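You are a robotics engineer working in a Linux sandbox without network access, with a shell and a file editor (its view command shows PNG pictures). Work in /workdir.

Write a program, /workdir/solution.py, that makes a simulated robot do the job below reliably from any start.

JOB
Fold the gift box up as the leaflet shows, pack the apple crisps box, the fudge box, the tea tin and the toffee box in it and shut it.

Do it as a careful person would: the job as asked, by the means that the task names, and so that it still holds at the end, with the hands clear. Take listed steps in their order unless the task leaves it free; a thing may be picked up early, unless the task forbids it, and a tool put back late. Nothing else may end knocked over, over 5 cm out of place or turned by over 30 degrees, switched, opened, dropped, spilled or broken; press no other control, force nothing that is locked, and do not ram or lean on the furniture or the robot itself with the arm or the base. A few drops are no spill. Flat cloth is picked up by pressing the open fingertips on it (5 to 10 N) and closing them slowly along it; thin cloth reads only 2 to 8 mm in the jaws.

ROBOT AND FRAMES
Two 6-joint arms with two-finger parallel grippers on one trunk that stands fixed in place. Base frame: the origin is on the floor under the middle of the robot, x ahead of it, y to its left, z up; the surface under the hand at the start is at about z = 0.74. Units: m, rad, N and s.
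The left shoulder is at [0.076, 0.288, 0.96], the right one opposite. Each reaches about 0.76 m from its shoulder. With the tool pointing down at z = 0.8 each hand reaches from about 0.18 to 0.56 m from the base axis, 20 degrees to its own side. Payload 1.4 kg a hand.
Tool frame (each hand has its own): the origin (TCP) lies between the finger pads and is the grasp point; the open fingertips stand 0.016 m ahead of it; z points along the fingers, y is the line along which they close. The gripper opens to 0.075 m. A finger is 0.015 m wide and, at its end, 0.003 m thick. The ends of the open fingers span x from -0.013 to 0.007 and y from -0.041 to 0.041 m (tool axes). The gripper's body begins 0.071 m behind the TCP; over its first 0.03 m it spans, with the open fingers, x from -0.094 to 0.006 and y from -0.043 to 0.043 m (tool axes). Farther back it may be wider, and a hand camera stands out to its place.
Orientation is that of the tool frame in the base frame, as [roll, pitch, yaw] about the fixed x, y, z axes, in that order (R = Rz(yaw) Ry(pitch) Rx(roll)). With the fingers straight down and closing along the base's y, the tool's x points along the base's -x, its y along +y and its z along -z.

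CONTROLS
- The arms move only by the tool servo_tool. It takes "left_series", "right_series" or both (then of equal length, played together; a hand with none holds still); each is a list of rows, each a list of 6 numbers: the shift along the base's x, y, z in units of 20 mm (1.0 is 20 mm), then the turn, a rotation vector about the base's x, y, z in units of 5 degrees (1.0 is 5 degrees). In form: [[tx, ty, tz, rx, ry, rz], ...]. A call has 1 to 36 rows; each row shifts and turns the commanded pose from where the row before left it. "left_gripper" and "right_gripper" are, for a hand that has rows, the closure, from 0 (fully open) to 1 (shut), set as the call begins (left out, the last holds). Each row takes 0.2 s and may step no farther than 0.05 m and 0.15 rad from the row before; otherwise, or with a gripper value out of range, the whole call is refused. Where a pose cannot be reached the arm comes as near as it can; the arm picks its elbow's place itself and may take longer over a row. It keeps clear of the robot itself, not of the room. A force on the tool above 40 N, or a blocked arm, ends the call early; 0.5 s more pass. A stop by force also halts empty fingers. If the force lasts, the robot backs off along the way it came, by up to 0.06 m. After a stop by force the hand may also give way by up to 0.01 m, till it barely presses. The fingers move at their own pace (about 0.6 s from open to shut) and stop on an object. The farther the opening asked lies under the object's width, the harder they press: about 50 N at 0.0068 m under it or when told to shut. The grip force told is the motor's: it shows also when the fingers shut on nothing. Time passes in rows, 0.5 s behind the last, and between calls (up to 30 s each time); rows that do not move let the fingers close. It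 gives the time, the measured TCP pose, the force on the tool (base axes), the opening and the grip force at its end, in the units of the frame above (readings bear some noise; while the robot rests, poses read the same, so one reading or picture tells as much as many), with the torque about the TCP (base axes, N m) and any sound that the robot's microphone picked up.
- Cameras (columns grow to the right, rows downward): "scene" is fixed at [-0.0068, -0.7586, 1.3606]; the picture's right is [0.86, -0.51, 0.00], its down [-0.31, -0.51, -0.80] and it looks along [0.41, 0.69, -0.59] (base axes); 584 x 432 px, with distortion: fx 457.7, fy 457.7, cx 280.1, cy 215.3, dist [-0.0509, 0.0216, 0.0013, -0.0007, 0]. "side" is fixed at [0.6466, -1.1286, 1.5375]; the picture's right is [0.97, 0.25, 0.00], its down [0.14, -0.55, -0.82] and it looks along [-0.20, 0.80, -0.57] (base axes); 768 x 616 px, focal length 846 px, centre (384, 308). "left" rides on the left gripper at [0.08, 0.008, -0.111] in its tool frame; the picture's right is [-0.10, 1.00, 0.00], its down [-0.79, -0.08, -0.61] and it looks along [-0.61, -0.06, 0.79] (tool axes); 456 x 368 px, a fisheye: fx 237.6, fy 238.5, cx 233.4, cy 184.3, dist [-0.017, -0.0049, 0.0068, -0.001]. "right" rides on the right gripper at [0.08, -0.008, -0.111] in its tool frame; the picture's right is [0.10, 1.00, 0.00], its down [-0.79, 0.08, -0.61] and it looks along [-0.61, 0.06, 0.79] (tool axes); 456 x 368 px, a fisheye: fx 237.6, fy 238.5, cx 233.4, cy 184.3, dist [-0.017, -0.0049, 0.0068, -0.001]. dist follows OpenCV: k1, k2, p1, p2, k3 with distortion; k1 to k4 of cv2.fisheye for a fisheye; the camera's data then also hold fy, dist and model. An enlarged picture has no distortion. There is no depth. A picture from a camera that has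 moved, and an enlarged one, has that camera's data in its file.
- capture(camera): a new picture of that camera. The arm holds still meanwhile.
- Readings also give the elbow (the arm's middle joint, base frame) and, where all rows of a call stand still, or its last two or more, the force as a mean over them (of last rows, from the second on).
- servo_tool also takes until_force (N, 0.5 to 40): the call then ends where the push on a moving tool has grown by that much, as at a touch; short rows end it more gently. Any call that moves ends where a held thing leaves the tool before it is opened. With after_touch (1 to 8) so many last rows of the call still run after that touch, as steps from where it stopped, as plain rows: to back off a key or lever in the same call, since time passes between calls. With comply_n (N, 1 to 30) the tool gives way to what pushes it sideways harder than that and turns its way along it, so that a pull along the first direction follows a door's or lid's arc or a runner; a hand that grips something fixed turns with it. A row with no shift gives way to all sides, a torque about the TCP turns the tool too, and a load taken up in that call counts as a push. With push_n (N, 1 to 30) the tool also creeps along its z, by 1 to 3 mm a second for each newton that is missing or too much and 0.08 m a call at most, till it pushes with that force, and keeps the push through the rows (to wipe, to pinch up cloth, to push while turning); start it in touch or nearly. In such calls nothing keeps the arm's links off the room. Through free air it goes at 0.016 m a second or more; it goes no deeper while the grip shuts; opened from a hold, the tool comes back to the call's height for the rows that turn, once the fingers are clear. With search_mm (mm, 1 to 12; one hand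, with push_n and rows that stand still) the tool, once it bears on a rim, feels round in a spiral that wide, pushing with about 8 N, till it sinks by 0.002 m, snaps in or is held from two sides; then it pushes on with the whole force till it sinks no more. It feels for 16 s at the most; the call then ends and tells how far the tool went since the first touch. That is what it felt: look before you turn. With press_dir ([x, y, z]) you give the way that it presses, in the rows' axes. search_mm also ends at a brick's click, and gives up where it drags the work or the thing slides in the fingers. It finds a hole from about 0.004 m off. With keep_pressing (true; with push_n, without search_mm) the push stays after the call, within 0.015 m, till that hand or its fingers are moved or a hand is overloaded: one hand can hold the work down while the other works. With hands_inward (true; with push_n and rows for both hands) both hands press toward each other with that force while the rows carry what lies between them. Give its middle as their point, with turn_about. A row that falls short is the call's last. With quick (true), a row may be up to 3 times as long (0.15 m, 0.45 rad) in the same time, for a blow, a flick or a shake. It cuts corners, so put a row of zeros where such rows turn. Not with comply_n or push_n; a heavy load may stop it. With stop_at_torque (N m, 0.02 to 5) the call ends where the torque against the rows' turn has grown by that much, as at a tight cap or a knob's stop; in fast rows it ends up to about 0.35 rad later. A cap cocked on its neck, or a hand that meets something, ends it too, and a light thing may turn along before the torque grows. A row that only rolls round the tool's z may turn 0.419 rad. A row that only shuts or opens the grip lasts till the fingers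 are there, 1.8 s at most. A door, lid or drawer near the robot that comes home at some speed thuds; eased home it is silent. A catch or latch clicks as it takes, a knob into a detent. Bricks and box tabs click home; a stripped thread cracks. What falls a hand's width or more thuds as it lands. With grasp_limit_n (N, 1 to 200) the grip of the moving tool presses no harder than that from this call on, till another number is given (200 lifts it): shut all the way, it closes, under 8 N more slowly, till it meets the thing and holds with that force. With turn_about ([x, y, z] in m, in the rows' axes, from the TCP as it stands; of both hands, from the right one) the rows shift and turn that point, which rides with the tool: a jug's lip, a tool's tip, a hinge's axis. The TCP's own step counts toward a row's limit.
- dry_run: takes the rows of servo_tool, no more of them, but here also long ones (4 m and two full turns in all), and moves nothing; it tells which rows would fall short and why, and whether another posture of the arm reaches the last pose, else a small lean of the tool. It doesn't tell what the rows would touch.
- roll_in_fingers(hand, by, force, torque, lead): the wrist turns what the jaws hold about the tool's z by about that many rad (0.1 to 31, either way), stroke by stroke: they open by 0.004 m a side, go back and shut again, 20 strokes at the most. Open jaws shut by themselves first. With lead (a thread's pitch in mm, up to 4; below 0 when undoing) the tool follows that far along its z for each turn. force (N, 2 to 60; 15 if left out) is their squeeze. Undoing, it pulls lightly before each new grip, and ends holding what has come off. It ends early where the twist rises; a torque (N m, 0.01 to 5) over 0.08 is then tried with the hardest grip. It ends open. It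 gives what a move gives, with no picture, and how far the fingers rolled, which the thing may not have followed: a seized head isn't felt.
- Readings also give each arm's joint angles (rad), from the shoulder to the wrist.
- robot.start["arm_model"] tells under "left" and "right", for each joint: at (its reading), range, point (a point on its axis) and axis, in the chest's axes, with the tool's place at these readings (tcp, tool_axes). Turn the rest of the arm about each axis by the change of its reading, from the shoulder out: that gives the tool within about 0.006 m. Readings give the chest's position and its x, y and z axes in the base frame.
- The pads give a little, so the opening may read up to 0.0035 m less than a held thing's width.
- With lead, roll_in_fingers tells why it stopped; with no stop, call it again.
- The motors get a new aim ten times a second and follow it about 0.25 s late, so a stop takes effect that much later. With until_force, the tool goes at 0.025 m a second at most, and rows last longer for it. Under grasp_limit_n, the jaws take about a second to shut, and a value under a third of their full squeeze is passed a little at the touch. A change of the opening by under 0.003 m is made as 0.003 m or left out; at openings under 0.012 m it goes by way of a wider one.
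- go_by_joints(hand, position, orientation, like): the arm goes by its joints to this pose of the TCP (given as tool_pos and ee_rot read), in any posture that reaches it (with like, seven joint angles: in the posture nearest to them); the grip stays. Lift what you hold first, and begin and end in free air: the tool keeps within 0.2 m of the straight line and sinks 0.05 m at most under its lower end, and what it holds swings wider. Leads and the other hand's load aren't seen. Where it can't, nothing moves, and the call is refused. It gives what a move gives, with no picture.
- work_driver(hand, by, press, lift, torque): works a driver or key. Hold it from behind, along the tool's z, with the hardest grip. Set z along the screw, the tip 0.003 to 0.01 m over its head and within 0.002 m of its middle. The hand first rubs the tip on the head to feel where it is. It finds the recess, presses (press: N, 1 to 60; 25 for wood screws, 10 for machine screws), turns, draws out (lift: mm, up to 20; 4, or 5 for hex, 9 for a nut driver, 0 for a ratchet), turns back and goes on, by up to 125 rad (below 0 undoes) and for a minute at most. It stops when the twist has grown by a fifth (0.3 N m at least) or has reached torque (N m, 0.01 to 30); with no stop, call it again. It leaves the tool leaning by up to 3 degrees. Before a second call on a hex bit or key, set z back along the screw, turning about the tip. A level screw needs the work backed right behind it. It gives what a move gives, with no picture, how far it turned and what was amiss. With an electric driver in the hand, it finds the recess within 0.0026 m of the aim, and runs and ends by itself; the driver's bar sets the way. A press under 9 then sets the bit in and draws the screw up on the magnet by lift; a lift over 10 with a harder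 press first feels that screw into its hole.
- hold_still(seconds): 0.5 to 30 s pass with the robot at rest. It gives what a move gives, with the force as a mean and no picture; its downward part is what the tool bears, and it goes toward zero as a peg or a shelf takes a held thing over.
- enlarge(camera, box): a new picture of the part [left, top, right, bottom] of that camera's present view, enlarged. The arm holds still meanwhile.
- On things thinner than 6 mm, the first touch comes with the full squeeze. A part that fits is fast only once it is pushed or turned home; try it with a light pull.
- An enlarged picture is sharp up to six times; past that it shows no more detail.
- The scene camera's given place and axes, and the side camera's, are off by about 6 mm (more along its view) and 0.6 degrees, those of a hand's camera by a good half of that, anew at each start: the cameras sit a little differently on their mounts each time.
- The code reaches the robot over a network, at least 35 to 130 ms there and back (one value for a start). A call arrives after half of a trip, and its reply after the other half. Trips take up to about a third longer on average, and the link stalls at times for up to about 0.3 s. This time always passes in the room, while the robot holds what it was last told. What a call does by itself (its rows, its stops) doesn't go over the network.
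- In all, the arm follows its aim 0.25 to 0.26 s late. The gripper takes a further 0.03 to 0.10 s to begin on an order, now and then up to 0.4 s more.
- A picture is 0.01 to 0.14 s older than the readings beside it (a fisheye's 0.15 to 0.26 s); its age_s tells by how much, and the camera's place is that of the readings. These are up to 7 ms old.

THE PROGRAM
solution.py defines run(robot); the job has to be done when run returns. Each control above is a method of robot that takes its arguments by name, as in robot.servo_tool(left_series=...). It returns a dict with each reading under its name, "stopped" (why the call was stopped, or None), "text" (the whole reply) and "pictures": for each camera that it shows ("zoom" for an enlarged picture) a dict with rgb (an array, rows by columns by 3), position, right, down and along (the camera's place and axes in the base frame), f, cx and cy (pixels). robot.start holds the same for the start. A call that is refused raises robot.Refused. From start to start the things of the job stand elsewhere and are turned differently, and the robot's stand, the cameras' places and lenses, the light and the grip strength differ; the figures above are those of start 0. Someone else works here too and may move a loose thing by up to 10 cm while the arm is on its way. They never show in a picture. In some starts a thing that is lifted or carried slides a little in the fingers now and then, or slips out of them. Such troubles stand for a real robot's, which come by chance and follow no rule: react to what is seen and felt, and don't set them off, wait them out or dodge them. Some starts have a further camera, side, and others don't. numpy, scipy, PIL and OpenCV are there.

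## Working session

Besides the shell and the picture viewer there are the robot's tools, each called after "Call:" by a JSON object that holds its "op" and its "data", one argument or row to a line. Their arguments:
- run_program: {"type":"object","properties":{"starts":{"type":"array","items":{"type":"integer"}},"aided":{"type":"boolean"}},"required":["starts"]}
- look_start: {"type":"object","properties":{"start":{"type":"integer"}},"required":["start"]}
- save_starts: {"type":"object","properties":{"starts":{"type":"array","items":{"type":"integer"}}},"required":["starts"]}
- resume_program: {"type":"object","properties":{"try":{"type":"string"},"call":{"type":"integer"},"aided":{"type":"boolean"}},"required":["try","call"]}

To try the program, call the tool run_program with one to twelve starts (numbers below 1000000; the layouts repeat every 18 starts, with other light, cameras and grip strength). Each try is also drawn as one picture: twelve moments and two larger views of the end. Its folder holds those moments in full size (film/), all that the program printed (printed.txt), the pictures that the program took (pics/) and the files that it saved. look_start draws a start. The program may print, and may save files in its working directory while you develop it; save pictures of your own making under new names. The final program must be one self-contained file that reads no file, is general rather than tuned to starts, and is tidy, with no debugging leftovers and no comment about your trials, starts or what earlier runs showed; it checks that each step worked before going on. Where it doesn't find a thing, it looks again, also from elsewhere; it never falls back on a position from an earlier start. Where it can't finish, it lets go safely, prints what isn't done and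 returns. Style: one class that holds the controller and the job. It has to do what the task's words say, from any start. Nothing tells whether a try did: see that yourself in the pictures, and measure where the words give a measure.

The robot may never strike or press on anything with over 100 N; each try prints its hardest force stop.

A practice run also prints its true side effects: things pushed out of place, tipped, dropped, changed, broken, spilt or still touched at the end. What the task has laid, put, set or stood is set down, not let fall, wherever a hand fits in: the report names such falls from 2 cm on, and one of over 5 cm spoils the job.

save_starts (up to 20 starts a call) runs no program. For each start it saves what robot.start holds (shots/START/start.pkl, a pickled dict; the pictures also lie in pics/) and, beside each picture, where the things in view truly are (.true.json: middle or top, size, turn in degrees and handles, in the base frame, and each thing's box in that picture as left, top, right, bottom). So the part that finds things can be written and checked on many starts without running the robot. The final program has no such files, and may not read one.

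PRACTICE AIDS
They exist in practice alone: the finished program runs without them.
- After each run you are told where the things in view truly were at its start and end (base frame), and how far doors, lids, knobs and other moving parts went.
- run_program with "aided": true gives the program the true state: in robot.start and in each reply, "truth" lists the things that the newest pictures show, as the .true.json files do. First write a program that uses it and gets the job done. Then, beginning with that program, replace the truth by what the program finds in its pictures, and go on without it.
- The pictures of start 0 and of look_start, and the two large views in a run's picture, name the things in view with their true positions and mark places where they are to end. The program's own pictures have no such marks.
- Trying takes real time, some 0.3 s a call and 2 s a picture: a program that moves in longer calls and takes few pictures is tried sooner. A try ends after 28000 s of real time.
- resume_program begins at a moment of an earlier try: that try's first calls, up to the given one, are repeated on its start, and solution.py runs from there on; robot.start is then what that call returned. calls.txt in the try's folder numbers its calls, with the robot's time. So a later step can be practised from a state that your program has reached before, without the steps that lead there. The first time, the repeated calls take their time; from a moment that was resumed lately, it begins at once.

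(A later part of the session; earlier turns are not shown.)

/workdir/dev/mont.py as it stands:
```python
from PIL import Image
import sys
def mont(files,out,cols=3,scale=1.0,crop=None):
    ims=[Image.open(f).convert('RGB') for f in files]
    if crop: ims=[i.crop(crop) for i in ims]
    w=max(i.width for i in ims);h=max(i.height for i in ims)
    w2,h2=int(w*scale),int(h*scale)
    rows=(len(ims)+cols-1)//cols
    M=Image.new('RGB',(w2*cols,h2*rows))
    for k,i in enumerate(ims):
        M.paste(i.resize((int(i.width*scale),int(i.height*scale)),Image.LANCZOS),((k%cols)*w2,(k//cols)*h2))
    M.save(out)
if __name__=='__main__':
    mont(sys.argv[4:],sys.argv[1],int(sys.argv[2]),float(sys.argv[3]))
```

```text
start 26: the program ran to its end; ended at 1129 s after 625 calls; force stops 0; side effects: none; picture: runs/102_start26/film.png
truly, at the start (base frame, m): gift box middle [0.264, -0.057, 0.741], turned -76.0 degrees; apple crisps box middle [0.253, 0.288, 0.755], turned -28.0 degrees; gift box inside top [0.268, -0.056, 0.743], turned -76.0 degrees; fudge box middle [0.452, 0.18, 0.753], turned -159.0 degrees; tea tin middle [0.533, -0.337, 0.756], turned 16.0 degrees; toffee box middle [0.487, -0.254, 0.752], turned -153.0 degrees; gift box left back ear middle [0.321, 0.09, 0.741], turned to 0.0 degrees (shut 90.0, open 0.0); gift box right back ear middle [0.384, -0.157, 0.741], turned to 0.0 degrees (shut 90.0, open 0.0); gift box right outer wall middle [0.298, -0.187, 0.741], turned to 0.0 degrees (shut 90.0, open 0.0); gift box right wall top middle [0.306, -0.221, 0.741], turned to 0.0 degrees (shut 90.0, open 0.0); gift box left lid wing middle [0.415, 0.101, 0.741], turned to 0.0 degrees (shut 90.0, open 0.0); gift box right inner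 wall middle [0.315, -0.254, 0.741], turned to 0.0 degrees (shut 90.0, open 0.0); gift box left outer wall middle [0.23, 0.074, 0.741], turned to 0.0 degrees (shut 90.0, open 0.0); gift box left wall top middle [0.222, 0.108, 0.741], turned to 0.0 degrees (shut 90.0, open 0.0); gift box left inner wall middle [0.213, 0.141, 0.741], turned to 0.0 degrees (shut 90.0, open 0.0); gift box right lid wing middle [0.472, -0.122, 0.741], turned to 0.0 degrees (shut 90.0, open 0.0)
truly, at the end (base frame, m): gift box middle [0.444, 0.007, 0.741], turned -90.0 degrees; apple crisps box middle [0.481, 0.05, 0.758], turned -90.0 degrees; gift box inside top [0.448, 0.007, 0.743], turned -90.0 degrees; fudge box middle [0.482, -0.021, 0.756], turned 90.0 degrees; tea tin middle [0.428, -0.033, 0.759], turned 89.0 degrees; toffee box middle [0.425, 0.043, 0.755], turned -89.0 degrees; gift box left wall top middle [0.444, 0.108, 0.804], turned to 93.2 degrees (shut 90.0, open 0.0); gift box right wall top middle [0.444, -0.093, 0.804], turned to 90.5 degrees (shut 90.0, open 0.0); gift box right front ear middle [0.41, -0.093, 0.772], turned to 89.5 degrees (shut 90.0, open 0.0); gift box left front ear middle [0.41, 0.108, 0.772], turned to 89.5 degrees (shut 90.0, open 0.0); gift box left outer wall middle [0.444, 0.111, 0.773], turned to 89.6 degrees (shut 90.0, open 0.0); gift box right outer wall middle [0.444, -0.096, 0.773], turned to 89.6 degrees (shut 90.0, open 0.0); gift box left inner wall middle [0.444, 0.104, 0.773], turned to 86.2 degrees (shut 90.0, open 0.0); gift box left lid wing middle [0.444, 0.1, 0.779], turned to 89.0 degrees (shut 90.0, open 0.0); gift box right inner wall middle [0.444, -0.089, 0.773], turned to 88.9 degrees (shut 90.0, open 0.0); gift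 box right lid wing middle [0.445, -0.085, 0.779], turned to 89.0 degrees (shut 90.0, open 0.0)
truly, parts that move: gift box left back ear turns from 90 (shut) to 0 (open) degrees: 0 at the start, 0 to 172 on the way, 89.6 at the end; gift box right back ear turns from 90 (shut) to 0 (open) degrees: 0 at the start, 0 to 172 on the way, 89.6 at the end; gift box right outer wall turns from 90 (shut) to 0 (open) degrees: 0 at the start, 0 to 90.4 on the way, 89.6 at the end; gift box right wall top turns from 90 (shut) to 0 (open) degrees: 0 at the start, 0 to 111.6 on the way, 90.5 at the end; gift box left lid wing turns from 90 (shut) to 0 (open) degrees: 0 at the start, -4.6 to 93.9 on the way, 89 at the end; gift box right inner wall turns from 90 (shut) to 0 (open) degrees: 0 at the start, -1.7 to 109 on the way, 88.9 at the end; gift box left outer wall turns from 90 (shut) to 0 (open) degrees: 0 at the start, 0 to 90.4 on the way, 89.6 at the end; gift box left wall top turns from 90 (shut) to 0 (open) degrees: 0 at the start, 0 to 99 on the way, 93.2 at the end
The box is folded, packed and shut.

start 27: the program ran to its end; ended at 1362 s after 744 calls; force stops 0; side effects: none; picture: runs/102_start27/film.png
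truly, at the start (base frame, m): gift box middle [0.441, -0.057, 0.741], turned -70.0 degrees; apple crisps box middle [0.585, 0.253, 0.755], turned 116.0 degrees; gift box inside top [0.444, -0.055, 0.743], turned -70.0 degrees; fudge box middle [0.693, 0.158, 0.753], turned -20.0 degrees; tea tin middle [0.704, -0.42, 0.756], turned 141.0 degrees; toffee box middle [0.549, -0.362, 0.752], turned 40.0 degrees; gift box right front ear middle [0.399, -0.208, 0.741], turned to -0.0 degrees (shut 90.0, open 0.0); gift box front wall middle [0.354, -0.089, 0.741], turned to 0.0 degrees (shut 90.0, open 0.0); gift box right outer wall middle [0.487, -0.184, 0.741], turned to 0.0 degrees (shut 90.0, open 0.0); gift box right wall top middle [0.499, -0.216, 0.741], turned to 0.0 degrees (shut 90.0, open 0.0); gift box right inner wall middle [0.511, -0.248, 0.741], turned to 0.0 degrees (shut 90.0, open 0.0); gift box left front ear middle [0.311, 0.031, 0.741], turned to -0.0 degrees (shut 90.0, open 0.0); gift box right back ear middle [0.571, -0.145, 0.741], turned to 0.0 degrees (shut 90.0, open 0.0); gift box back wall middle [0.528, -0.025, 0.741], turned to -0.0 degrees (shut 90.0, open 0.0); gift box left outer wall middle [0.394, 0.07, 0.741], turned to 0.0 degrees (shut 90.0, open 0.0); gift box left wall top middle [0.382, 0.103, 0.741], turned to 0.0 degrees (shut 90.0, open 0.0)
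truly, at the end (base frame, m): gift box middle [0.511, 0.03, 0.741], turned -64.0 degrees; apple crisps box middle [0.527, 0.081, 0.758], turned -63.0 degrees; gift box inside top [0.515, 0.031, 0.743], turned -64.0 degrees; fudge box middle [0.558, 0.01, 0.756], turned -65.0 degrees; tea tin middle [0.506, -0.02, 0.759], turned 113.0 degrees; toffee box middle [0.478, 0.052, 0.755], turned 114.0 degrees; gift box right wall top middle [0.556, -0.06, 0.805], turned to 90.1 degrees (shut 90.0, open 0.0); gift box right lid wing middle [0.548, -0.056, 0.807], turned to 88.5 degrees (shut 90.0, open 0.0); gift box right front ear middle [0.525, -0.075, 0.771], turned to 89.6 degrees (shut 90.0, open 0.0); gift box right outer wall middle [0.557, -0.063, 0.773], turned to 89.6 degrees (shut 90.0, open 0.0); gift box right inner wall middle [0.554, -0.057, 0.773], turned to 89.3 degrees (shut 90.0, open 0.0); gift box right back ear middle [0.585, -0.045, 0.771], turned to 89.6 degrees (shut 90.0, open 0.0); gift box tuck flap middle [0.441, -0.005, 0.849], turned to 26.2 degrees (shut 90.0, open 0.0); gift box lid middle [0.515, 0.032, 0.828], turned to 65.9 degrees (shut 90.0, open 0.0); gift box front wall middle [0.456, 0.002, 0.773], turned to 90.7 degrees (shut 90.0, open 0.0); gift box back wall middle [0.565, 0.057, 0.773], turned to 91.2 degrees (shut 90.0, open 0.0)
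truly, parts that move: gift box right front ear turns from 90 (shut) to 0 (open) degrees: -0 at the start, -78.5 to 172 on the way, 89.6 at the end; gift box front wall turns from 90 (shut) to 0 (open) degrees: 0 at the start, 0 to 161.3 on the way, 90.7 at the end; gift box right outer wall turns from 90 (shut) to 0 (open) degrees: 0 at the start, 0 to 90.4 on the way, 89.6 at the end; gift box right wall top turns from 90 (shut) to 0 (open) degrees: 0 at the start, 0 to 111.7 on the way, 90.1 at the end; gift box right inner wall turns from 90 (shut) to 0 (open) degrees: 0 at the start, -1.3 to 109.6 on the way, 89.3 at the end; gift box left front ear turns from 90 (shut) to 0 (open) degrees: -0 at the start, -78.5 to 172 on the way, 89.6 at the end; gift box right back ear turns from 90 (shut) to 0 (open) degrees: 0 at the start, 0 to 172 on the way, 89.6 at the end; gift box back wall turns from 90 (shut) to 0 (open) degrees: -0 at the start, -0 to 92.2 on the way, 91.2 at the end
Stopped: the lid did not stay shut. Not done: shut the lid.

start 28: the program ran to its end; ended at 1169 s after 634 calls; force stops 0; side effects: none; picture: runs/102_start28/film.png
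truly, at the start (base frame, m): gift box middle [0.45, -0.113, 0.741], turned -89.0 degrees; apple crisps box middle [0.632, 0.336, 0.755], turned 84.0 degrees; gift box inside top [0.454, -0.113, 0.743], turned -89.0 degrees; fudge box middle [0.504, 0.205, 0.753], turned -9.0 degrees; tea tin middle [0.453, -0.414, 0.756], turned 147.0 degrees; toffee box middle [0.737, -0.493, 0.752], turned -46.0 degrees; gift box right inner wall middle [0.453, -0.317, 0.741], turned to 0.0 degrees (shut 90.0, open 0.0); gift box right front ear middle [0.36, -0.242, 0.741], turned to -0.0 degrees (shut 90.0, open 0.0); gift box right wall top middle [0.452, -0.283, 0.741], turned to 0.0 degrees (shut 90.0, open 0.0); gift box right outer wall middle [0.452, -0.248, 0.741], turned to 0.0 degrees (shut 90.0, open 0.0); gift box left inner wall middle [0.447, 0.091, 0.741], turned to 0.0 degrees (shut 90.0, open 0.0)
truly, at the end (base frame, m): gift box middle [0.443, 0.007, 0.741], turned -90.0 degrees; apple crisps box middle [0.48, 0.051, 0.758], turned -90.0 degrees; gift box inside top [0.447, 0.007, 0.743], turned -90.0 degrees; fudge box middle [0.477, -0.026, 0.756], turned 92.0 degrees; tea tin middle [0.425, -0.034, 0.759], turned 89.0 degrees; toffee box middle [0.426, 0.04, 0.755], turned 89.0 degrees; gift box left wall top middle [0.443, 0.107, 0.804], turned to 93.9 degrees (shut 90.0, open 0.0); gift box right wall top middle [0.443, -0.093, 0.805], turned to 86.5 degrees (shut 90.0, open 0.0); gift box left front ear middle [0.408, 0.107, 0.772], turned to 89.5 degrees (shut 90.0, open 0.0); gift box right front ear middle [0.409, -0.093, 0.772], turned to 89.5 degrees (shut 90.0, open 0.0); gift box left outer wall middle [0.443, 0.111, 0.773], turned to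 89.6 degrees (shut 90.0, open 0.0); gift box right outer wall middle [0.443, -0.097, 0.773], turned to 89.6 degrees (shut 90.0, open 0.0); gift box left inner wall middle [0.443, 0.103, 0.773], turned to 85.4 degrees (shut 90.0, open 0.0); gift box left lid wing middle [0.443, 0.099, 0.779], turned to 89.0 degrees (shut 90.0, open 0.0); gift box right inner wall middle [0.443, -0.089, 0.774], turned to 92.9 degrees (shut 90.0, open 0.0); gift box right lid wing middle [0.443, -0.085, 0.779], turned to 89.0 degrees (shut 90.0, open 0.0)
truly, parts that move: gift box right inner wall turns from 90 (shut) to 0 (open) degrees: 0 at the start, -1.4 to 109.6 on the way, 92.9 at the end; gift box right front ear turns from 90 (shut) to 0 (open) degrees: -0 at the start, -78.4 to 172 on the way, 89.5 at the end; gift box right wall top turns from 90 (shut) to 0 (open) degrees: 0 at the start, 0 to 98 on the way, 86.5 at the end; gift box right outer wall turns from 90 (shut) to 0 (open) degrees: 0 at the start, 0 to 90.4 on the way, 89.6 at the end; gift box left inner wall turns from 90 (shut) to 0 (open) degrees: 0 at the start, -1.8 to 110.4 on the way, 85.4 at the end; gift box left wall top turns from 90 (shut) to 0 (open) degrees: 0 at the start, 0 to 111.7 on the way, 93.9 at the end; gift box left front ear turns from 90 (shut) to 0 (open) degrees: -0 at the start, -78.4 to 172 on the way, 89.5 at the end; gift box left outer wall turns from 90 (shut) to 0 (open) degrees: 0 at the start, 0 to 90.3 on the way, 89.6 at the end
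The box is folded, packed and shut.

start 29: the program ran to its end; ended at 706 s after 384 calls; force stops 0; side effects: none; picture: runs/102_start29/film.png
truly, at the start (base frame, m): gift box middle [0.311, -0.088, 0.741], turned -97.0 degrees; apple crisps box middle [0.386, 0.217, 0.755], turned -125.0 degrees; gift box inside top [0.315, -0.088, 0.743], turned -97.0 degrees; fudge box middle [0.515, 0.294, 0.753], turned -150.0 degrees; tea tin middle [0.402, -0.431, 0.756], turned -115.0 degrees; toffee box middle [0.519, -0.364, 0.752], turned -163.0 degrees; gift box left inner wall middle [0.336, 0.115, 0.741], turned to 0.0 degrees (shut 90.0, open 0.0); gift box left wall top middle [0.332, 0.081, 0.741], turned to 0.0 degrees (shut 90.0, open 0.0); gift box left outer wall middle [0.327, 0.046, 0.741], turned to 0.0 degrees (shut 90.0, open 0.0); gift box right back ear middle [0.386, -0.226, 0.741], turned to 0.0 degrees (shut 90.0, open 0.0); gift box right wall top middle [0.289, -0.256, 0.741], turned to 0.0 degrees (shut 90.0, open 0.0); gift box right inner wall middle [0.285, -0.29, 0.741], turned to 0.0 degrees (shut 90.0, open 0.0); gift box right outer wall middle [0.294, -0.222, 0.741], turned to 0.0 degrees (shut 90.0, open 0.0); gift box left front ear middle [0.235, 0.05, 0.741], turned to -0.0 degrees (shut 90.0, open 0.0); gift box left back ear middle [0.417, 0.027, 0.741], turned to 0.0 degrees (shut 90.0, open 0.0); gift box right lid wing middle [0.48, -0.225, 0.741], turned to 0.0 degrees (shut 90.0, open 0.0)
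truly, at the end (base frame, m): gift box middle [0.39, 0.018, 0.742], turned -90.0 degrees; apple crisps box middle [0.303, 0.438, 0.755], turned -54.0 degrees; gift box inside top [0.394, 0.018, 0.743], turned -90.0 degrees; fudge box middle [0.408, 0.469, 0.753], turned 123.0 degrees; tea tin middle [0.402, -0.431, 0.756], turned -115.0 degrees; toffee box middle [0.501, -0.441, 0.752], turned -125.0 degrees; gift box left inner wall middle [0.389, 0.188, 0.81], turned to 0.3 degrees (shut 90.0, open 0.0); gift box left back ear middle [0.452, 0.117, 0.782], turned to 92.8 degrees (shut 90.0, open 0.0); gift box left front ear middle [0.351, 0.118, 0.775], turned to 89.5 degrees (shut 90.0, open 0.0); gift box left wall top middle [0.389, 0.177, 0.777], turned to 40.3 degrees (shut 90.0, open 0.0); gift box left outer wall middle [0.389, 0.149, 0.758], turned to 31.0 degrees (shut 90.0, open 0.0); gift box left lid wing middle [0.537, 0.134, 0.831], turned to -1.4 degrees (shut 90.0, open 0.0); gift box front wall middle [0.324, 0.018, 0.772], turned to 82.2 degrees (shut 90.0, open 0.0); gift box back wall middle [0.473, 0.019, 0.765], turned to 46.8 degrees (shut 90.0, open 0.0); gift box lid middle [0.536, 0.019, 0.831], turned to -0.7 degrees (shut 90.0, open 0.0); gift box right inner wall middle [0.39, -0.186, 0.742], turned to -0.0 degrees (shut 90.0, open 0.0)
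truly, parts that move: gift box left inner wall turns from 90 (shut) to 0 (open) degrees: 0 at the start, -1.4 to 6.8 on the way, 0.3 at the end; gift box left wall top turns from 90 (shut) to 0 (open) degrees: 0 at the start, 0 to 110.4 on the way, 40.3 at the end; gift box left outer wall turns from 90 (shut) to 0 (open) degrees: 0 at the start, -0.1 to 86.5 on the way, 31 at the end; gift box right back ear turns from 90 (shut) to 0 (open) degrees: 0 at the start, 0 to 172 on the way, 92.9 at the end; gift box right wall top turns from 90 (shut) to 0 (open) degrees: 0 at the start, -0.1 to 0 on the way, 0 at the end; gift box right inner wall turns from 90 (shut) to 0 (open) degrees: 0 at the start, 0 to 0 on the way, -0 at the end; gift box right outer wall turns from 90 (shut) to 0 (open) degrees: 0 at the start, 0 to 6.3 on the way, 0 at the end; gift box left front ear turns from 90 (shut) to 0 (open) degrees: -0 at the start, -77.8 to 172 on the way, 89.5 at the end
Stopped: a side panel could not be lifted. Not done: crease the side walls, roll and latch the side walls, pack the items, shut the lid.

start 30: the program ran to its end; ended at 1188 s after 649 calls; force stops 0; side effects: none; picture: runs/102_start30/film.png
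truly, at the start (base frame, m): gift box middle [0.255, 0.02, 0.741], turned -95.0 degrees; apple crisps box middle [0.466, 0.319, 0.755], turned -37.0 degrees; gift box inside top [0.259, 0.02, 0.743], turned -95.0 degrees; fudge box middle [0.405, 0.22, 0.753], turned -168.0 degrees; tea tin middle [0.362, -0.265, 0.756], turned -65.0 degrees; toffee box middle [0.541, -0.244, 0.752], turned 104.0 degrees; gift box right back ear middle [0.335, -0.115, 0.741], turned to 0.0 degrees (shut 90.0, open 0.0); gift box left back ear middle [0.358, 0.139, 0.741], turned to 0.0 degrees (shut 90.0, open 0.0); gift box right lid wing middle [0.429, -0.112, 0.741], turned to 0.0 degrees (shut 90.0, open 0.0); gift box left inner wall middle [0.274, 0.223, 0.741], turned to 0.0 degrees (shut 90.0, open 0.0); gift box left wall top middle [0.271, 0.189, 0.741], turned to 0.0 degrees (shut 90.0, open 0.0); gift box right wall top middle [0.24, -0.149, 0.741], turned to 0.0 degrees (shut 90.0, open 0.0); gift box right inner wall middle [0.237, -0.183, 0.741], turned to 0.0 degrees (shut 90.0, open 0.0); gift box right outer wall middle [0.243, -0.114, 0.741], turned to 0.0 degrees (shut 90.0, open 0.0); gift box left lid wing middle [0.451, 0.118, 0.741], turned to 0.0 degrees (shut 90.0, open 0.0); gift box left outer wall middle [0.268, 0.155, 0.741], turned to 0.0 degrees (shut 90.0, open 0.0)
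truly, at the end (base frame, m): gift box middle [0.449, 0.008, 0.741], turned -85.0 degrees; apple crisps box middle [0.481, 0.056, 0.758], turned 95.0 degrees; gift box inside top [0.453, 0.008, 0.743], turned -85.0 degrees; fudge box middle [0.488, -0.022, 0.756], turned 97.0 degrees; tea tin middle [0.433, -0.031, 0.759], turned -86.0 degrees; toffee box middle [0.426, 0.045, 0.755], turned 93.0 degrees; gift box left wall top middle [0.441, 0.108, 0.804], turned to 93.8 degrees (shut 90.0, open 0.0); gift box left front ear middle [0.406, 0.105, 0.772], turned to 89.5 degrees (shut 90.0, open 0.0); gift box right wall top middle [0.458, -0.092, 0.805], turned to 87.0 degrees (shut 90.0, open 0.0); gift box right front ear middle [0.424, -0.095, 0.772], turned to 89.5 degrees (shut 90.0, open 0.0); gift box left outer wall middle [0.44, 0.111, 0.773], turned to 89.6 degrees (shut 90.0, open 0.0); gift box left inner wall middle [0.441, 0.104, 0.773], turned to 85.5 degrees (shut 90.0, open 0.0); gift box left lid wing middle [0.442, 0.1, 0.779], turned to 89.0 degrees (shut 90.0, open 0.0); gift box right outer wall middle [0.458, -0.095, 0.773], turned to 89.6 degrees (shut 90.0, open 0.0); gift box right inner wall middle [0.458, -0.088, 0.774], turned to 92.3 degrees (shut 90.0, open 0.0); gift box right lid wing middle [0.458, -0.084, 0.779], turned to 89.0 degrees (shut 90.0, open 0.0)
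truly, parts that move: gift box right back ear turns from 90 (shut) to 0 (open) degrees: 0 at the start, 0 to 172 on the way, 89.6 at the end; gift box left back ear turns from 90 (shut) to 0 (open) degrees: 0 at the start, 0 to 172 on the way, 89.6 at the end; gift box right lid wing turns from 90 (shut) to 0 (open) degrees: 0 at the start, -1.5 to 91.7 on the way, 89 at the end; gift box left inner wall turns from 90 (shut) to 0 (open) degrees: 0 at the start, -1.2 to 110.6 on the way, 85.5 at the end; gift box left wall top turns from 90 (shut) to 0 (open) degrees: 0 at the start, 0 to 94.6 on the way, 93.8 at the end; gift box right wall top turns from 90 (shut) to 0 (open) degrees: 0 at the start, 0 to 106.3 on the way, 87 at the end; gift box right inner wall turns from 90 (shut) to 0 (open) degrees: 0 at the start, -1.1 to 110.5 on the way, 92.3 at the end; gift box right outer wall turns from 90 (shut) to 0 (open) degrees: 0 at the start, 0 to 90.4 on the way, 89.6 at the end
The box is folded, packed and shut.

start 31: the program ran to its end; ended at 1139 s after 638 calls; force stops 0; side effects: none; picture: runs/102_start31/film.png
truly, at the start (base frame, m): gift box middle [0.403, -0.163, 0.741], turned -69.0 degrees; apple crisps box middle [0.571, 0.125, 0.755], turned 60.0 degrees; gift box inside top [0.406, -0.161, 0.743], turned -69.0 degrees; fudge box middle [0.545, 0.253, 0.753], turned -4.0 degrees; tea tin middle [0.561, -0.486, 0.756], turned -70.0 degrees; toffee box middle [0.579, -0.338, 0.752], turned -58.0 degrees; gift box front wall middle [0.316, -0.196, 0.741], turned to 0.0 degrees (shut 90.0, open 0.0); gift box right front ear middle [0.363, -0.315, 0.741], turned to -0.0 degrees (shut 90.0, open 0.0); gift box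 right outer wall middle [0.452, -0.289, 0.741], turned to 0.0 degrees (shut 90.0, open 0.0); gift box left front ear middle [0.271, -0.077, 0.741], turned to -0.0 degrees (shut 90.0, open 0.0); gift box right wall top middle [0.464, -0.321, 0.741], turned to 0.0 degrees (shut 90.0, open 0.0); gift box right inner wall middle [0.477, -0.353, 0.741], turned to 0.0 degrees (shut 90.0, open 0.0); gift box back wall middle [0.489, -0.129, 0.741], turned to -0.0 degrees (shut 90.0, open 0.0); gift box left outer wall middle [0.354, -0.037, 0.741], turned to 0.0 degrees (shut 90.0, open 0.0); gift box right back ear middle [0.534, -0.248, 0.741], turned to 0.0 degrees (shut 90.0, open 0.0); gift box left wall top middle [0.341, -0.005, 0.741], turned to 0.0 degrees (shut 90.0, open 0.0)
truly, at the end (base frame, m): gift box middle [0.451, -0.002, 0.741], turned -90.0 degrees; apple crisps box middle [0.485, 0.043, 0.758], turned -90.0 degrees; gift box inside top [0.455, -0.002, 0.743], turned -90.0 degrees; fudge box middle [0.488, -0.035, 0.756], turned 93.0 degrees; tea tin middle [0.433, -0.04, 0.759], turned -90.0 degrees; toffee box middle [0.434, 0.033, 0.755], turned -91.0 degrees; gift box left wall top middle [0.451, 0.098, 0.805], turned to 86.2 degrees (shut 90.0, open 0.0); gift box left front ear middle [0.416, 0.098, 0.772], turned to 89.5 degrees (shut 90.0, open 0.0); gift box right wall top middle [0.452, -0.103, 0.805], turned to 87.8 degrees (shut 90.0, open 0.0); gift box right front ear middle [0.417, -0.103, 0.772], turned to 89.5 degrees (shut 90.0, open 0.0); gift box left outer wall middle [0.451, 0.101, 0.773], turned to 89.6 degrees (shut 90.0, open 0.0); gift box left inner wall middle [0.451, 0.094, 0.774], turned to 93.1 degrees (shut 90.0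, open 0.0); gift box left lid wing middle [0.451, 0.09, 0.779], turned to 89.0 degrees (shut 90.0, open 0.0); gift box right outer wall middle [0.452, -0.106, 0.773], turned to 89.6 degrees (shut 90.0, open 0.0); gift box right inner wall middle [0.452, -0.099, 0.774], turned to 91.6 degrees (shut 90.0, open 0.0); gift box right lid wing middle [0.452, -0.095, 0.779], turned to 89.0 degrees (shut 90.0, open 0.0)
truly, parts that move: gift box front wall turns from 90 (shut) to 0 (open) degrees: 0 at the start, 0 to 161.1 on the way, 89.2 at the end; gift box right front ear turns from 90 (shut) to 0 (open) degrees: -0 at the start, -77.7 to 172 on the way, 89.5 at the end; gift box right outer wall turns from 90 (shut) to 0 (open) degrees: 0 at the start, 0 to 90.4 on the way, 89.6 at the end; gift box left front ear turns from 90 (shut) to 0 (open) degrees: -0 at the start, -77.7 to 172 on the way, 89.5 at the end; gift box right wall top turns from 90 (shut) to 0 (open) degrees: 0 at the start, 0 to 98.1 on the way, 87.8 at the end; gift box right inner wall turns from 90 (shut) to 0 (open) degrees: 0 at the start, -1.1 to 110.2 on the way, 91.6 at the end; gift box back wall turns from 90 (shut) to 0 (open) degrees: -0 at the start, -0.1 to 92.2 on the way, 91.2 at the end; gift box left outer wall turns from 90 (shut) to 0 (open) degrees: 0 at the start, 0 to 90.4 on the way, 89.6 at the end
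The box is folded, packed and shut.
```

```bash
cd /workdir; ls runs/102_start27 runs/102_start27/film; ls runs/102_start27/pics | tail -30; ls runs/102_start29/pics | tail -20; tail -75 runs/102_start29/calls.txt | cut -c1-200
```

```text
runs/102_start27:
calls.txt
film
film.png
pics
printed.txt
solution.py

runs/102_start27/film:
00_0s.png
01_34s.png
02_86s.png
03_126s.png
04_219s.png
05_307s.png
06_483s.png
07_668s.png
08_824s.png
09_963s.png
10_1187s.png
11_1362s.png
672_right.json
672_right.png
679_left.json
679_left.png
698_right.json
698_right.png
701_left.json
701_left.png
707_right.json
707_right.png
713_left.json
713_left.png
732_right.json
732_right.png
735_left.json
735_left.png
741_right.json
741_right.png
747_left.json
747_left.png
766_right.json
766_right.png
769_left.json
769_left.png
774_right.json
774_right.png
781_left.json
781_left.png
800_right.json
800_right.png
318_right.json
318_right.png
325_right.json
325_right.png
337_left.json
337_left.png
346_left.json
346_left.png
355_right.json
355_right.png
367_left.json
367_left.png
382_left.json
382_left.png
396_right.json
396_right.png
407_right.json
407_right.png
419_right.json
419_right.png
310 583.7 s hold_still
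311 583.8 s capture
312 585.8 s servo_tool
313 587.1 s servo_tool
314 587.9 s servo_tool
315 589.7 s servo_tool
316 590.6 s servo_tool
317 591.6 s servo_tool
318 593.5 s servo_tool
319 595.1 s servo_tool
320 598.1 s servo_tool
321 601.7 s servo_tool
322 602.7 s hold_still
323 602.8 s capture
324 604.9 s servo_tool
325 606.9 s servo_tool
326 608.4 s servo_tool
327 610.4 s servo_tool
328 611.8 s servo_tool
329 613.7 s servo_tool
330 615.1 s servo_tool
331 618.9 s servo_tool
332 622.4 s servo_tool
333 624.4 s servo_tool
334 626.4 s servo_tool
335 628.9 s servo_tool
336 630.0 s hold_still
337 630.0 s capture
338 632.0 s servo_tool
339 633.4 s servo_tool
340 634.2 s servo_tool
341 635.0 s servo_tool
342 636.7 s servo_tool
343 638.3 s servo_tool
344 639.2 s servo_tool
345 641.2 s servo_tool
346 642.8 s servo_tool
347 644.7 s servo_tool
348 647.9 s servo_tool
349 649.0 s hold_still
350 649.0 s capture
351 651.1 s servo_tool
352 653.1 s servo_tool
353 654.4 s servo_tool
354 656.4 s servo_tool
355 657.8 s servo_tool
356 659.9 s servo_tool
357 661.3 s servo_tool
358 663.1 s servo_tool
359 666.0 s servo_tool
360 667.1 s hold_still
361 667.1 s capture
362 669.2 s servo_tool
363 671.2 s servo_tool
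364 672.6 s servo_tool
365 674.5 s servo_tool
366 675.9 s servo_tool
367 677.9 s servo_tool
368 679.2 s servo_tool
369 681.0 s servo_tool
370 684.2 s servo_tool
371 685.2 s hold_still
372 685.3 s capture
373 687.4 s servo_tool
374 689.3 s servo_tool
375 690.7 s servo_tool
376 692.6 s servo_tool
377 694.0 s servo_tool
378 696.0 s servo_tool
379 697.3 s servo_tool
380 699.1 s servo_tool
381 700.9 s servo_tool
382 703.4 s servo_tool
383 704.6 s servo_tool
384 706.4 s servo_tool
```

View /workdir/runs/102_start27/film.png

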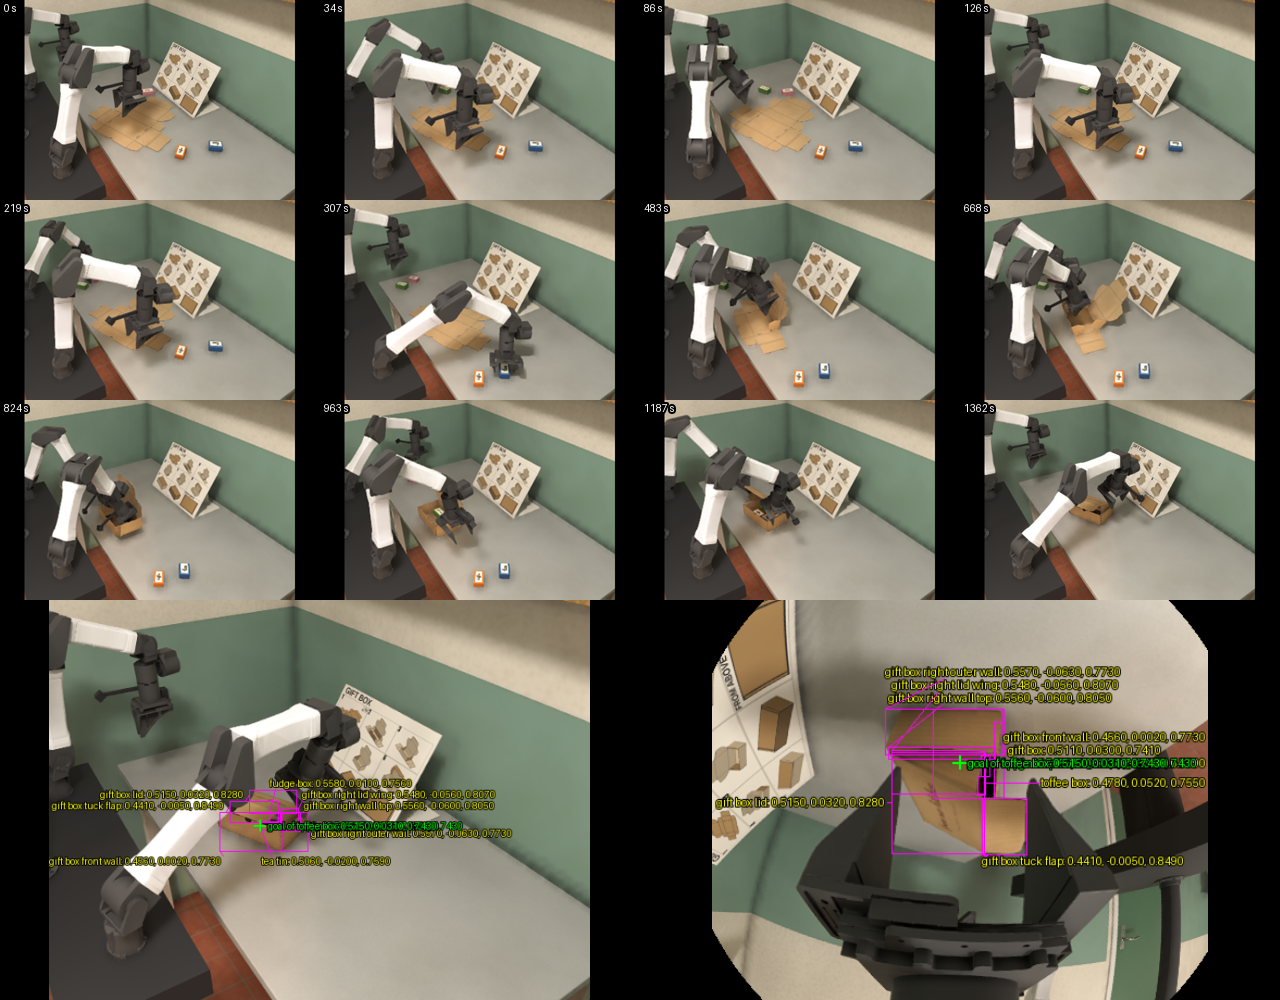

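View /workdir/runs/102_start29/film.png

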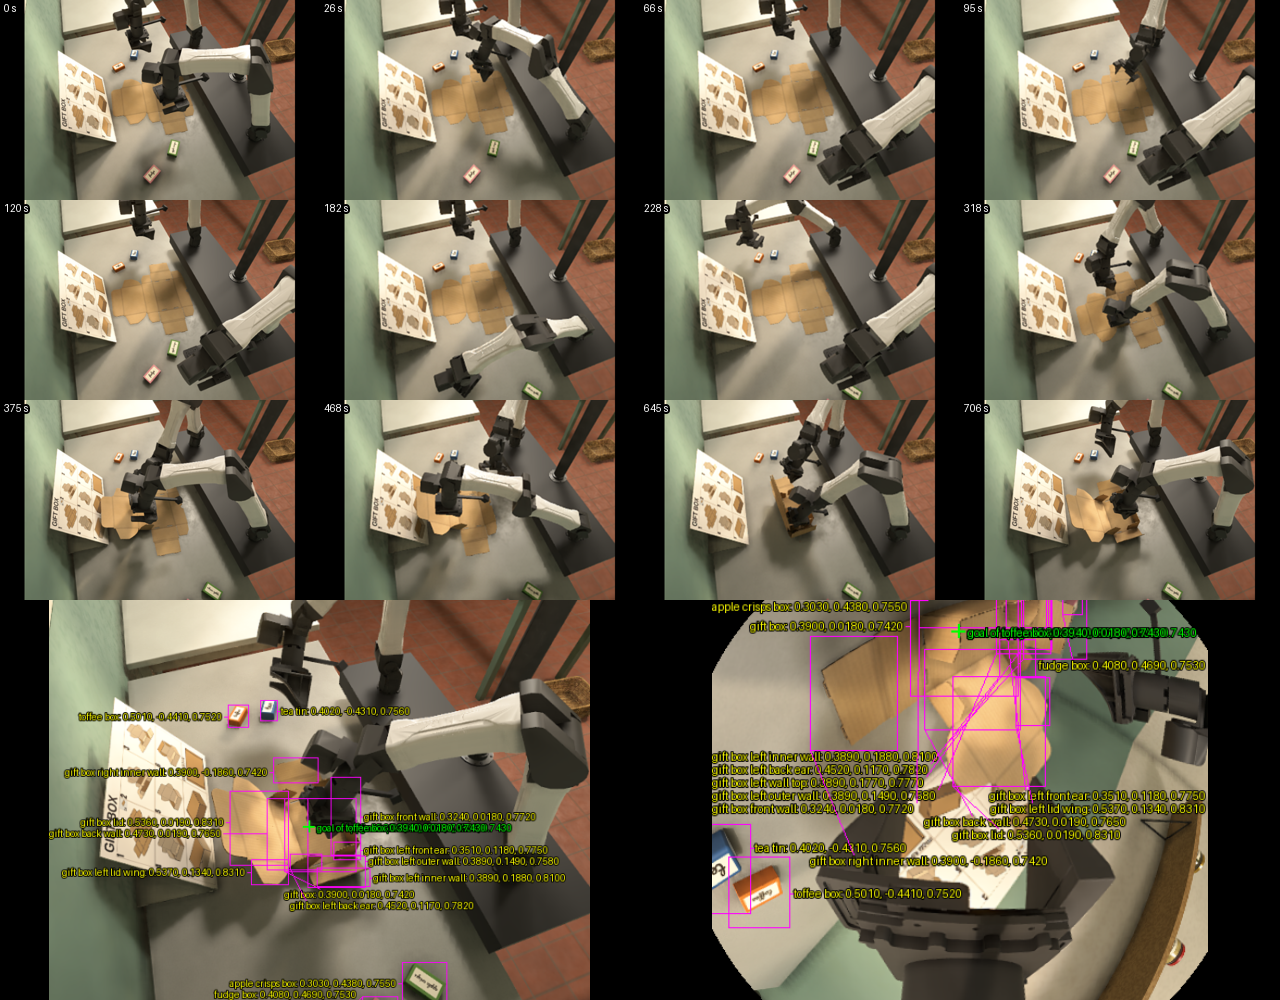

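```bash
cd /workdir && sed -n 1,140p src/p6_sides.py
```

```text
    # ---------------------------------------------------------------- the side walls

    def abreast(self, hand, point, lean, finger=0, force=(0, 0), moment=0, u=-22, back=-20):
        """A loaded pose at the hand's own side of the box. Point and force are given as (outward, up)."""
        side = SIDE[hand]
        return self.press(hand, [u, point[0] * side, point[1]], tilt(0, back, lean * side),
                          [0, force[0] * side, force[1]], (6, finger * side, 0), X * moment * side)

    def follow(self, holder):
        """Let the box's place go with the hand that holds it."""
        tip = self.pose(holder)[0]
        if self.anchor is not None:
            self.box = self.box + np.r_[(tip - self.anchor)[:2], 0]
        self.anchor = tip

    def lift_side(self, hand):
        """While the other hand tips the box, get a finger under the side panel, lift it and pinch it."""
        side, holder = SIDE[hand], OTHER[hand]
        held = self.pose(holder)

        def tipped(angle):
            return self.loaded(holder, self.hinged(held, [0, -105 * side, 0], X * side, angle), -Z * 10,
                               X * side * np.interp(angle, [0, 4, 7], [-0.8, 0, 0.14]))

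        def under(angle, force):
            point = SIDE_CREASE + 130.5 * arc(angle) + 2 * arc(angle - 90) - 20 * arc(36)
            return self.abreast(hand, point, 54, 28, force * arc(angle + 90))

        self.approach(hand, self.abreast(hand, [215, 130], 20), FULL_GAP, height=110)
        self.locate(hand)
        self.anchor = held[0]
        ready = self.abreast(hand, [258, 12], 54, 28)
        self.travel(hand, shifted(ready, Z * 40), gap=56)
        self.play({holder: [tipped(angle) for angle in (2, 4, 6, 7, 7)], hand: [shifted(ready, Z * 20), ready]})
        self.move(hand, [self.abreast(hand, [217, 12], 54, 28)], step=12)
        #D self.peek('under')
        self.play({holder: [tipped(angle) for angle in range(6, -1, -1)],
                   hand: [under(angle, (angle - 12) / 7) for angle in np.linspace(13, 20, 7)]})
        self.move(hand, [under(angle, 1.4) for angle in (24, 28, 32, 36)])
        self.follow(holder)
        #D self.peek('side up')
        self.move(hand, [self.at_ridge(hand, 36, 36, out, finger) for out, finger in ((30, 11), (-1, 4), (-1, 0))],
                  20, step=12)
        return 1.3 < self.grip(hand, 0, squeeze=200) < 5

    def at_ridge(self, hand, outer, inner, out, finger=0, force=(0, 0), moment=0):
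        """The jaws round the inner wall, their tips near the ridge; both walls' slopes are given."""
        point = SIDE_CREASE + WALL_HEIGHT * arc(outer) + out * arc(inner)
        return self.abreast(hand, point, 90 - inner, finger, force, moment)

    def crease_side(self, hand):
        """Kink a side panel at its ridge and raise its outer wall, so that both will give way there later."""
        for _ in range(3):
            if self.lift_side(hand):
                break
            self.move(hand, [self.at_ridge(hand, 36, 36, 100)], 56, step=20)
        else:
            raise RuntimeError('a side panel could not be lifted')
        kink = ((32, 50, 1), (26, 62, 2), (20, 72, 3), (14, 82, 3), (8, 90, 3), (3, 96, 4), (0, 103, 6),
                (0, 113, 8), (0, 113, 8))
        self.move(hand, [self.at_ridge(hand, outer, inner, 1.5, 0, (0, -force), 0.3) for outer, inner, force in kink],
                  step=12)
        #D self.peek('kinked')
        self.move(hand, [self.at_ridge(hand, 3, 101, 2, 0, (0, -2))]
                  + [self.at_ridge(hand, outer, 92, 2, 0, 2.5 * min(1, outer / 25) * arc(outer + 90))
                     for outer in (*range(10, 91, 10), 92, 92)])
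        #D self.peek('raised')
        self.move(hand, [self.at_ridge(hand, outer, inner, 2) for outer, inner in ((80, 95), (65, 100), (50, 100))])
        self.follow(OTHER[hand])
        self.move(hand, [self.at_ridge(hand, 50, 100, out) for out in (2, 85)], 37, step=20)
        self.folds.update({('outer', SIDE[hand]): 42, ('ridge', SIDE[hand]): 47})
        #D self.peek('side free')

    def prepare_sides(self):
        """With the back wall held upright, each hand in turn creases its side panel."""
        holder = self.raise_wall('left', WORKPLACE, press=10)
        for hand in OTHER[holder], holder:
            if hand == holder:
                self.hand_over(OTHER[hand])
                self.swing(OTHER[hand], 93, press=10)
            self.crease_side(hand)

    def clamp_ears(self, hand):
        """Pinch both ears of one side together, while the other hand brings the two walls upright."""
        side, helper = SIDE[hand], OTHER[hand]
        tool = tilt(0, -30)
        point = np.array([2, EAR_CREASE * side, 23])
        self.approach(hand, backed(self.at(point, tool), 120), FULL_GAP, height=135)
        self.locate(hand)
        self.move(hand, [backed(self.at(point, tool), 55)] * 2, 26, step=25)
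        self.settle(hand, self.at(point, tool))
        self.grip(hand, 0, rows=5, squeeze=14)
        self.move(hand, [self.loaded(hand, self.aim(hand), -Z * 5)] * 2)
        #D self.peek('clamped')
        del self.ears[helper]
        self.move(helper, [self.at(self.tip(helper), tilt(0, -36))] * 2, step=20)
        self.grip(helper, 22, rows=1)
        ear = self.at([-26, -EAR_CREASE * side, 37], tilt(0, -34))
        self.move(helper, [ear] * 2, step=12)
        self.grip(helper, 0, squeeze=200)
        self.move(helper, [self.loaded(helper, self.hinged(ear, FRONT_CREASE, Y, angle), -Z * force, Y * moment)
                           for angle, force, moment in [(4, 5, 0.1), (8, 10, 0.25)] + [(10, 15, 0.4)] * 3])
        self.grip(hand, 0, rows=2, squeeze=200)
        self.move(hand, [self.press(hand, self.tip(hand), tool, -Z * 10, moment=X * side * 0.5)] * 2)
        ear = self.hinged(ear, FRONT_CREASE, Y, 9)
        self.move(helper, [ear] * 2, step=20)
        self.move(helper, [ear, ear, shifted(ear, Z * 100)], 22, step=25)
        self.folds.update(front=90, back=90)
        #D self.peek('walls upright')

    def view_side(self, hand, **doubts):
        self.approach(hand, self.abreast(hand, [200, 170], 20), FULL_GAP, height=135)
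        self.locate(hand, **doubts)
        self.anchor = self.pose(OTHER[hand])[0]

    def roll_side(self, hand):
        """Raise the outer wall with one finger while the other rolls the inner wall down into the box.

        Returns whether the fingers got down on both sides of the wall."""
        def raising(outer, radius, lean, gap, force=0, away=(0, 0)):
            point = SIDE_CREASE + radius * arc(outer) + 2 * arc(outer - 90) + away
            return self.abreast(hand, point, lean, gap / 2, force * arc(outer + 90), u=4, back=-25)

        def rolling(inner, radius, lean, force, u=4, back=-25):
            point = [96.2, 64.8] + radius * arc(90 + inner) + 2.5 * arc(inner)
            gap = (104.5 - point[0]) / cos(lean)
            self.move(hand, [self.abreast(hand, point, lean, -gap / 2, (0, -force), u=u, back=back)] * 2, gap)

        low = np.clip(self.folds['outer', SIDE[hand]] - 3, 15, 35)
        self.travel(hand, raising(low, 53, 50, 58, 0, (75, 60)), gap=58)
        self.move(hand, [raising(low, 53, 50, 58, 0, (70, 0))] * 2, step=25)
        self.move(hand, [raising(low, 53, 50, 58, 0.5), raising(45, 53, 50, 58, 1)], step=12)
        #D self.peek('funnel')
        for outer, radius, lean, gap in ((60, 52, 42, 50), (75, 51, 35, 45), (90, 48, 32, 42)):
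            self.move(hand, [raising(outer, radius, lean, gap, outer / 30)] * 2, gap, step=12)
        self.follow(OTHER[hand])
        #D self.peek('outer up')
        for step in ((110, 28, 30, 4), (130, 35, 22, 3.5), (150, 41, 10, 3)):
            rolling(*step)
```

```bash
cd /workdir && P=runs/102_start29/pics; python3 dev/mont.py /tmp/a.png 4 0.8 $P/337_left.png $P/346_left.png $P/355_right.png $P/367_left.png $P/382_left.png $P/396_right.png $P/407_right.png $P/419_right.png; P=runs/102_start27/pics; python3 dev/mont.py /tmp/b.png 4 0.8 $P/66*_*t.png $P/672_right.png $P/679_left.png $P/698_right.png $P/701_left.png $P/707_right.png $P/713_left.png $P/732_right.png $P/735_left.png $P/741_right.png $P/766_right.png; grep -n "def raise_wall" -A42 src/p5_walls.py; grep -n "def swing" -A22 src/p5_walls.py; grep -n "def hand_over" -A22 src/p5_walls.py; cat runs/102_start29/printed.txt | tail -5
```

```text
145:    def raise_wall(self, hand, place, press=2):
146-        """Bring the back wall upright by its ears, hand over hand. Returns the hand that holds it.
147-
148-        As the lid rises it clears the leaflet, and the box moves out from the robot to its place."""
149-        for _ in range(6):
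150-            self.hand_over(hand)
151-            wall, lean = self.ears[hand]
152-            top = min(93, wall + lean + 44)
153-            if wall < 30:
154-                self.swing(hand, min(top, 36), np.minimum(place, [self.first_place[0] + 105, 0, 0]))
155-            self.swing(hand, top, place if top > 55 else None, press if top == 93 else 2)
156-            #D self.peek('stroke')
157-            if top == 93:
158-                return hand
159-            hand = OTHER[hand]
160-        raise RuntimeError('the back wall could not be raised')
161-
162-    def back_wall(self):
163-        """Crease the back wall, so that it stays half up."""
164-        place = np.array([min(self.first_place[0] + 160, 424), -10, -10])
165-        hand = 'left' if self.tip('left')[1] < -self.tip('right')[1] else 'right'
166-        for _ in range(2):
167-            hand = self.raise_wall(hand, place)
168-            self.rest(OTHER[hand], height=130)
169-            self.swing(hand, 56)
170-            self.leave_ear(hand)
171-            self.folds['back'] = 44
172-            self.locate(hand, loose=['back'])
173-            if self.folds['back'] > 35:
174-                return self.rest(hand, height=130)
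175-        raise RuntimeError('the back wall did not stay up')
176-
177-    # ---------------------------------------------------------------- front wall and front ears
178-
179-    def crease_front(self):
180-        """Pin the front wall to the table and tip the rest of the box up by a back ear, so that the crease gives."""
181-        self.hand_over('left')
182-        self.hold('right', [-79, -45, 4], tilt(90, -12, -28), (0, 0, -17))
183-        held = self.pose('left')
184-
185-        def tipped(angle, force):
186-            onward = Z * cos(angle) - X * sin(angle)
187-            return self.loaded('left', self.hinged(held, FRONT_CREASE, -Y, angle), force * onward)
86:    def swing(self, hand, goal, place=None, press=2):
87-        """Turn the back wall by the pinched ear, and then slide the box to another place."""
88-        (start, lean), origin, way = self.ears[hand], self.box, []
89-
90-        def pose(wall, force):
91-            held = self.ear_pose(hand, wall, lean + start - wall)
92-            moment = np.clip(wall / 60, 0, 0.25) - force * (BACK_CREASE - self.local(held[0]))[0] / 1000
93-            return self.loaded(hand, held, -Z * force, -Y * moment * (goal >= start and force < 5))
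94-
95-        way += [pose(wall, 2) for wall in np.linspace(start, goal, int(abs(goal - start) / 6) + 2)]
96-        if place is not None:
97-            shift = place - origin
98-            for share in np.linspace(0, 1, int(max(np.linalg.norm(shift[:2]) / 13, abs(shift[2]) / 3)) + 2):
99-                self.box = origin + shift * share
100-                way.append(pose(goal, 1))
101-        self.require(self.move(hand, way + [pose(goal, press)] * 2), 'the back wall did not turn')
102-        self.ears[hand], self.folds['back'] = (goal, lean + start - goal), goal
103-        self.require(self.gap(hand) > 1.3, 'the back ear slipped out of the fingers')
104-
105-    def leave_ear(self, hand, nudge=False):
106-        """Let go of a back ear; with a nudge inward, so that it does not stand over the side panel's crease."""
107-        wall, lean = self.ears.pop(hand)
108-        pose = self.pose(hand)
139:    def hand_over(self, hand):
140-        """Take the back wall by this hand's ear, and free the other hand."""
141-        self.require(self.take_ear(hand) or self.take_ear(hand), 'a back ear was missed')
142-        if OTHER[hand] in self.ears:
143-            self.leave_ear(OTHER[hand], nudge=self.folds['back'] > 60)
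144-
145-    def raise_wall(self, hand, place, press=2):
146-        """Bring the back wall upright by its ears, hand over hand. Returns the hand that holds it.
147-
148-        As the lid rises it clears the leaflet, and the box moves out from the robot to its place."""
149-        for _ in range(6):
150-            self.hand_over(hand)
151-            wall, lean = self.ears[hand]
152-            top = min(93, wall + lean + 44)
153-            if wall < 30:
154-                self.swing(hand, min(top, 36), np.minimum(place, [self.first_place[0] + 105, 0, 0]))
155-            self.swing(hand, top, place if top > 55 else None, press if top == 93 else 2)
156-            #D self.peek('stroke')
157-            if top == 93:
158-                return hand
159-            hand = OTHER[hand]
160-        raise RuntimeError('the back wall could not be raised')
161-
Stopped: a side panel could not be lifted. Not done: crease the side walls, roll and latch the side walls, pack the items, shut the lid.
Traceback (most recent call last):
  File "/workdir/dev/mont.py", line 14, in <module>
    mont(sys.argv[4:],sys.argv[1],int(sys.argv[2]),float(sys.argv[3]))
    ~~~~^^^^^^^^^^^^^^^^^^^^^^^^^^^^^^^^^^^^^^^^^^^^^^^^^^^^^^^^^^^^^^
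  File "/workdir/dev/mont.py", line 4, in mont
    ims=[Image.open(f).convert('RGB') for f in files]
         ~~~~~~~~~~^^^
    fp = builtins.open(filename, "rb")
FileNotFoundError: [Errno 2] No such file or directory: 'runs/102_start27/pics/66*_*t.png'
```

View /tmp/a.png

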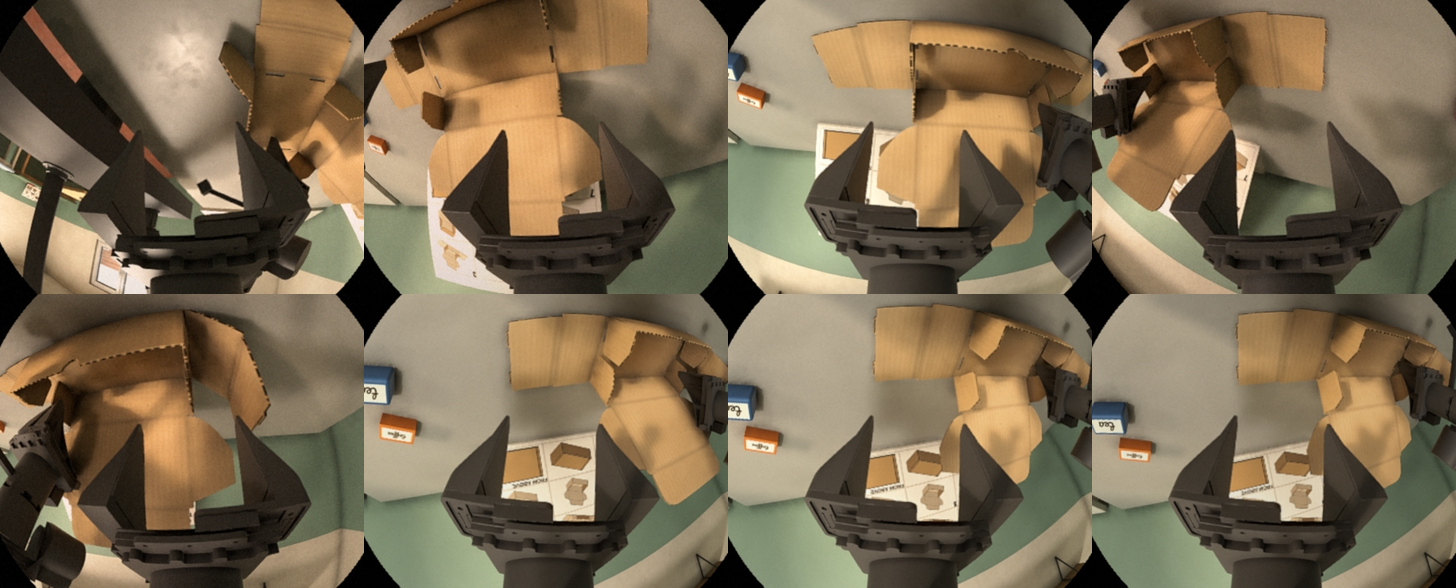

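View /tmp/b.png

```text
The path /tmp/b.png does not exist. Please provide a valid path.
```

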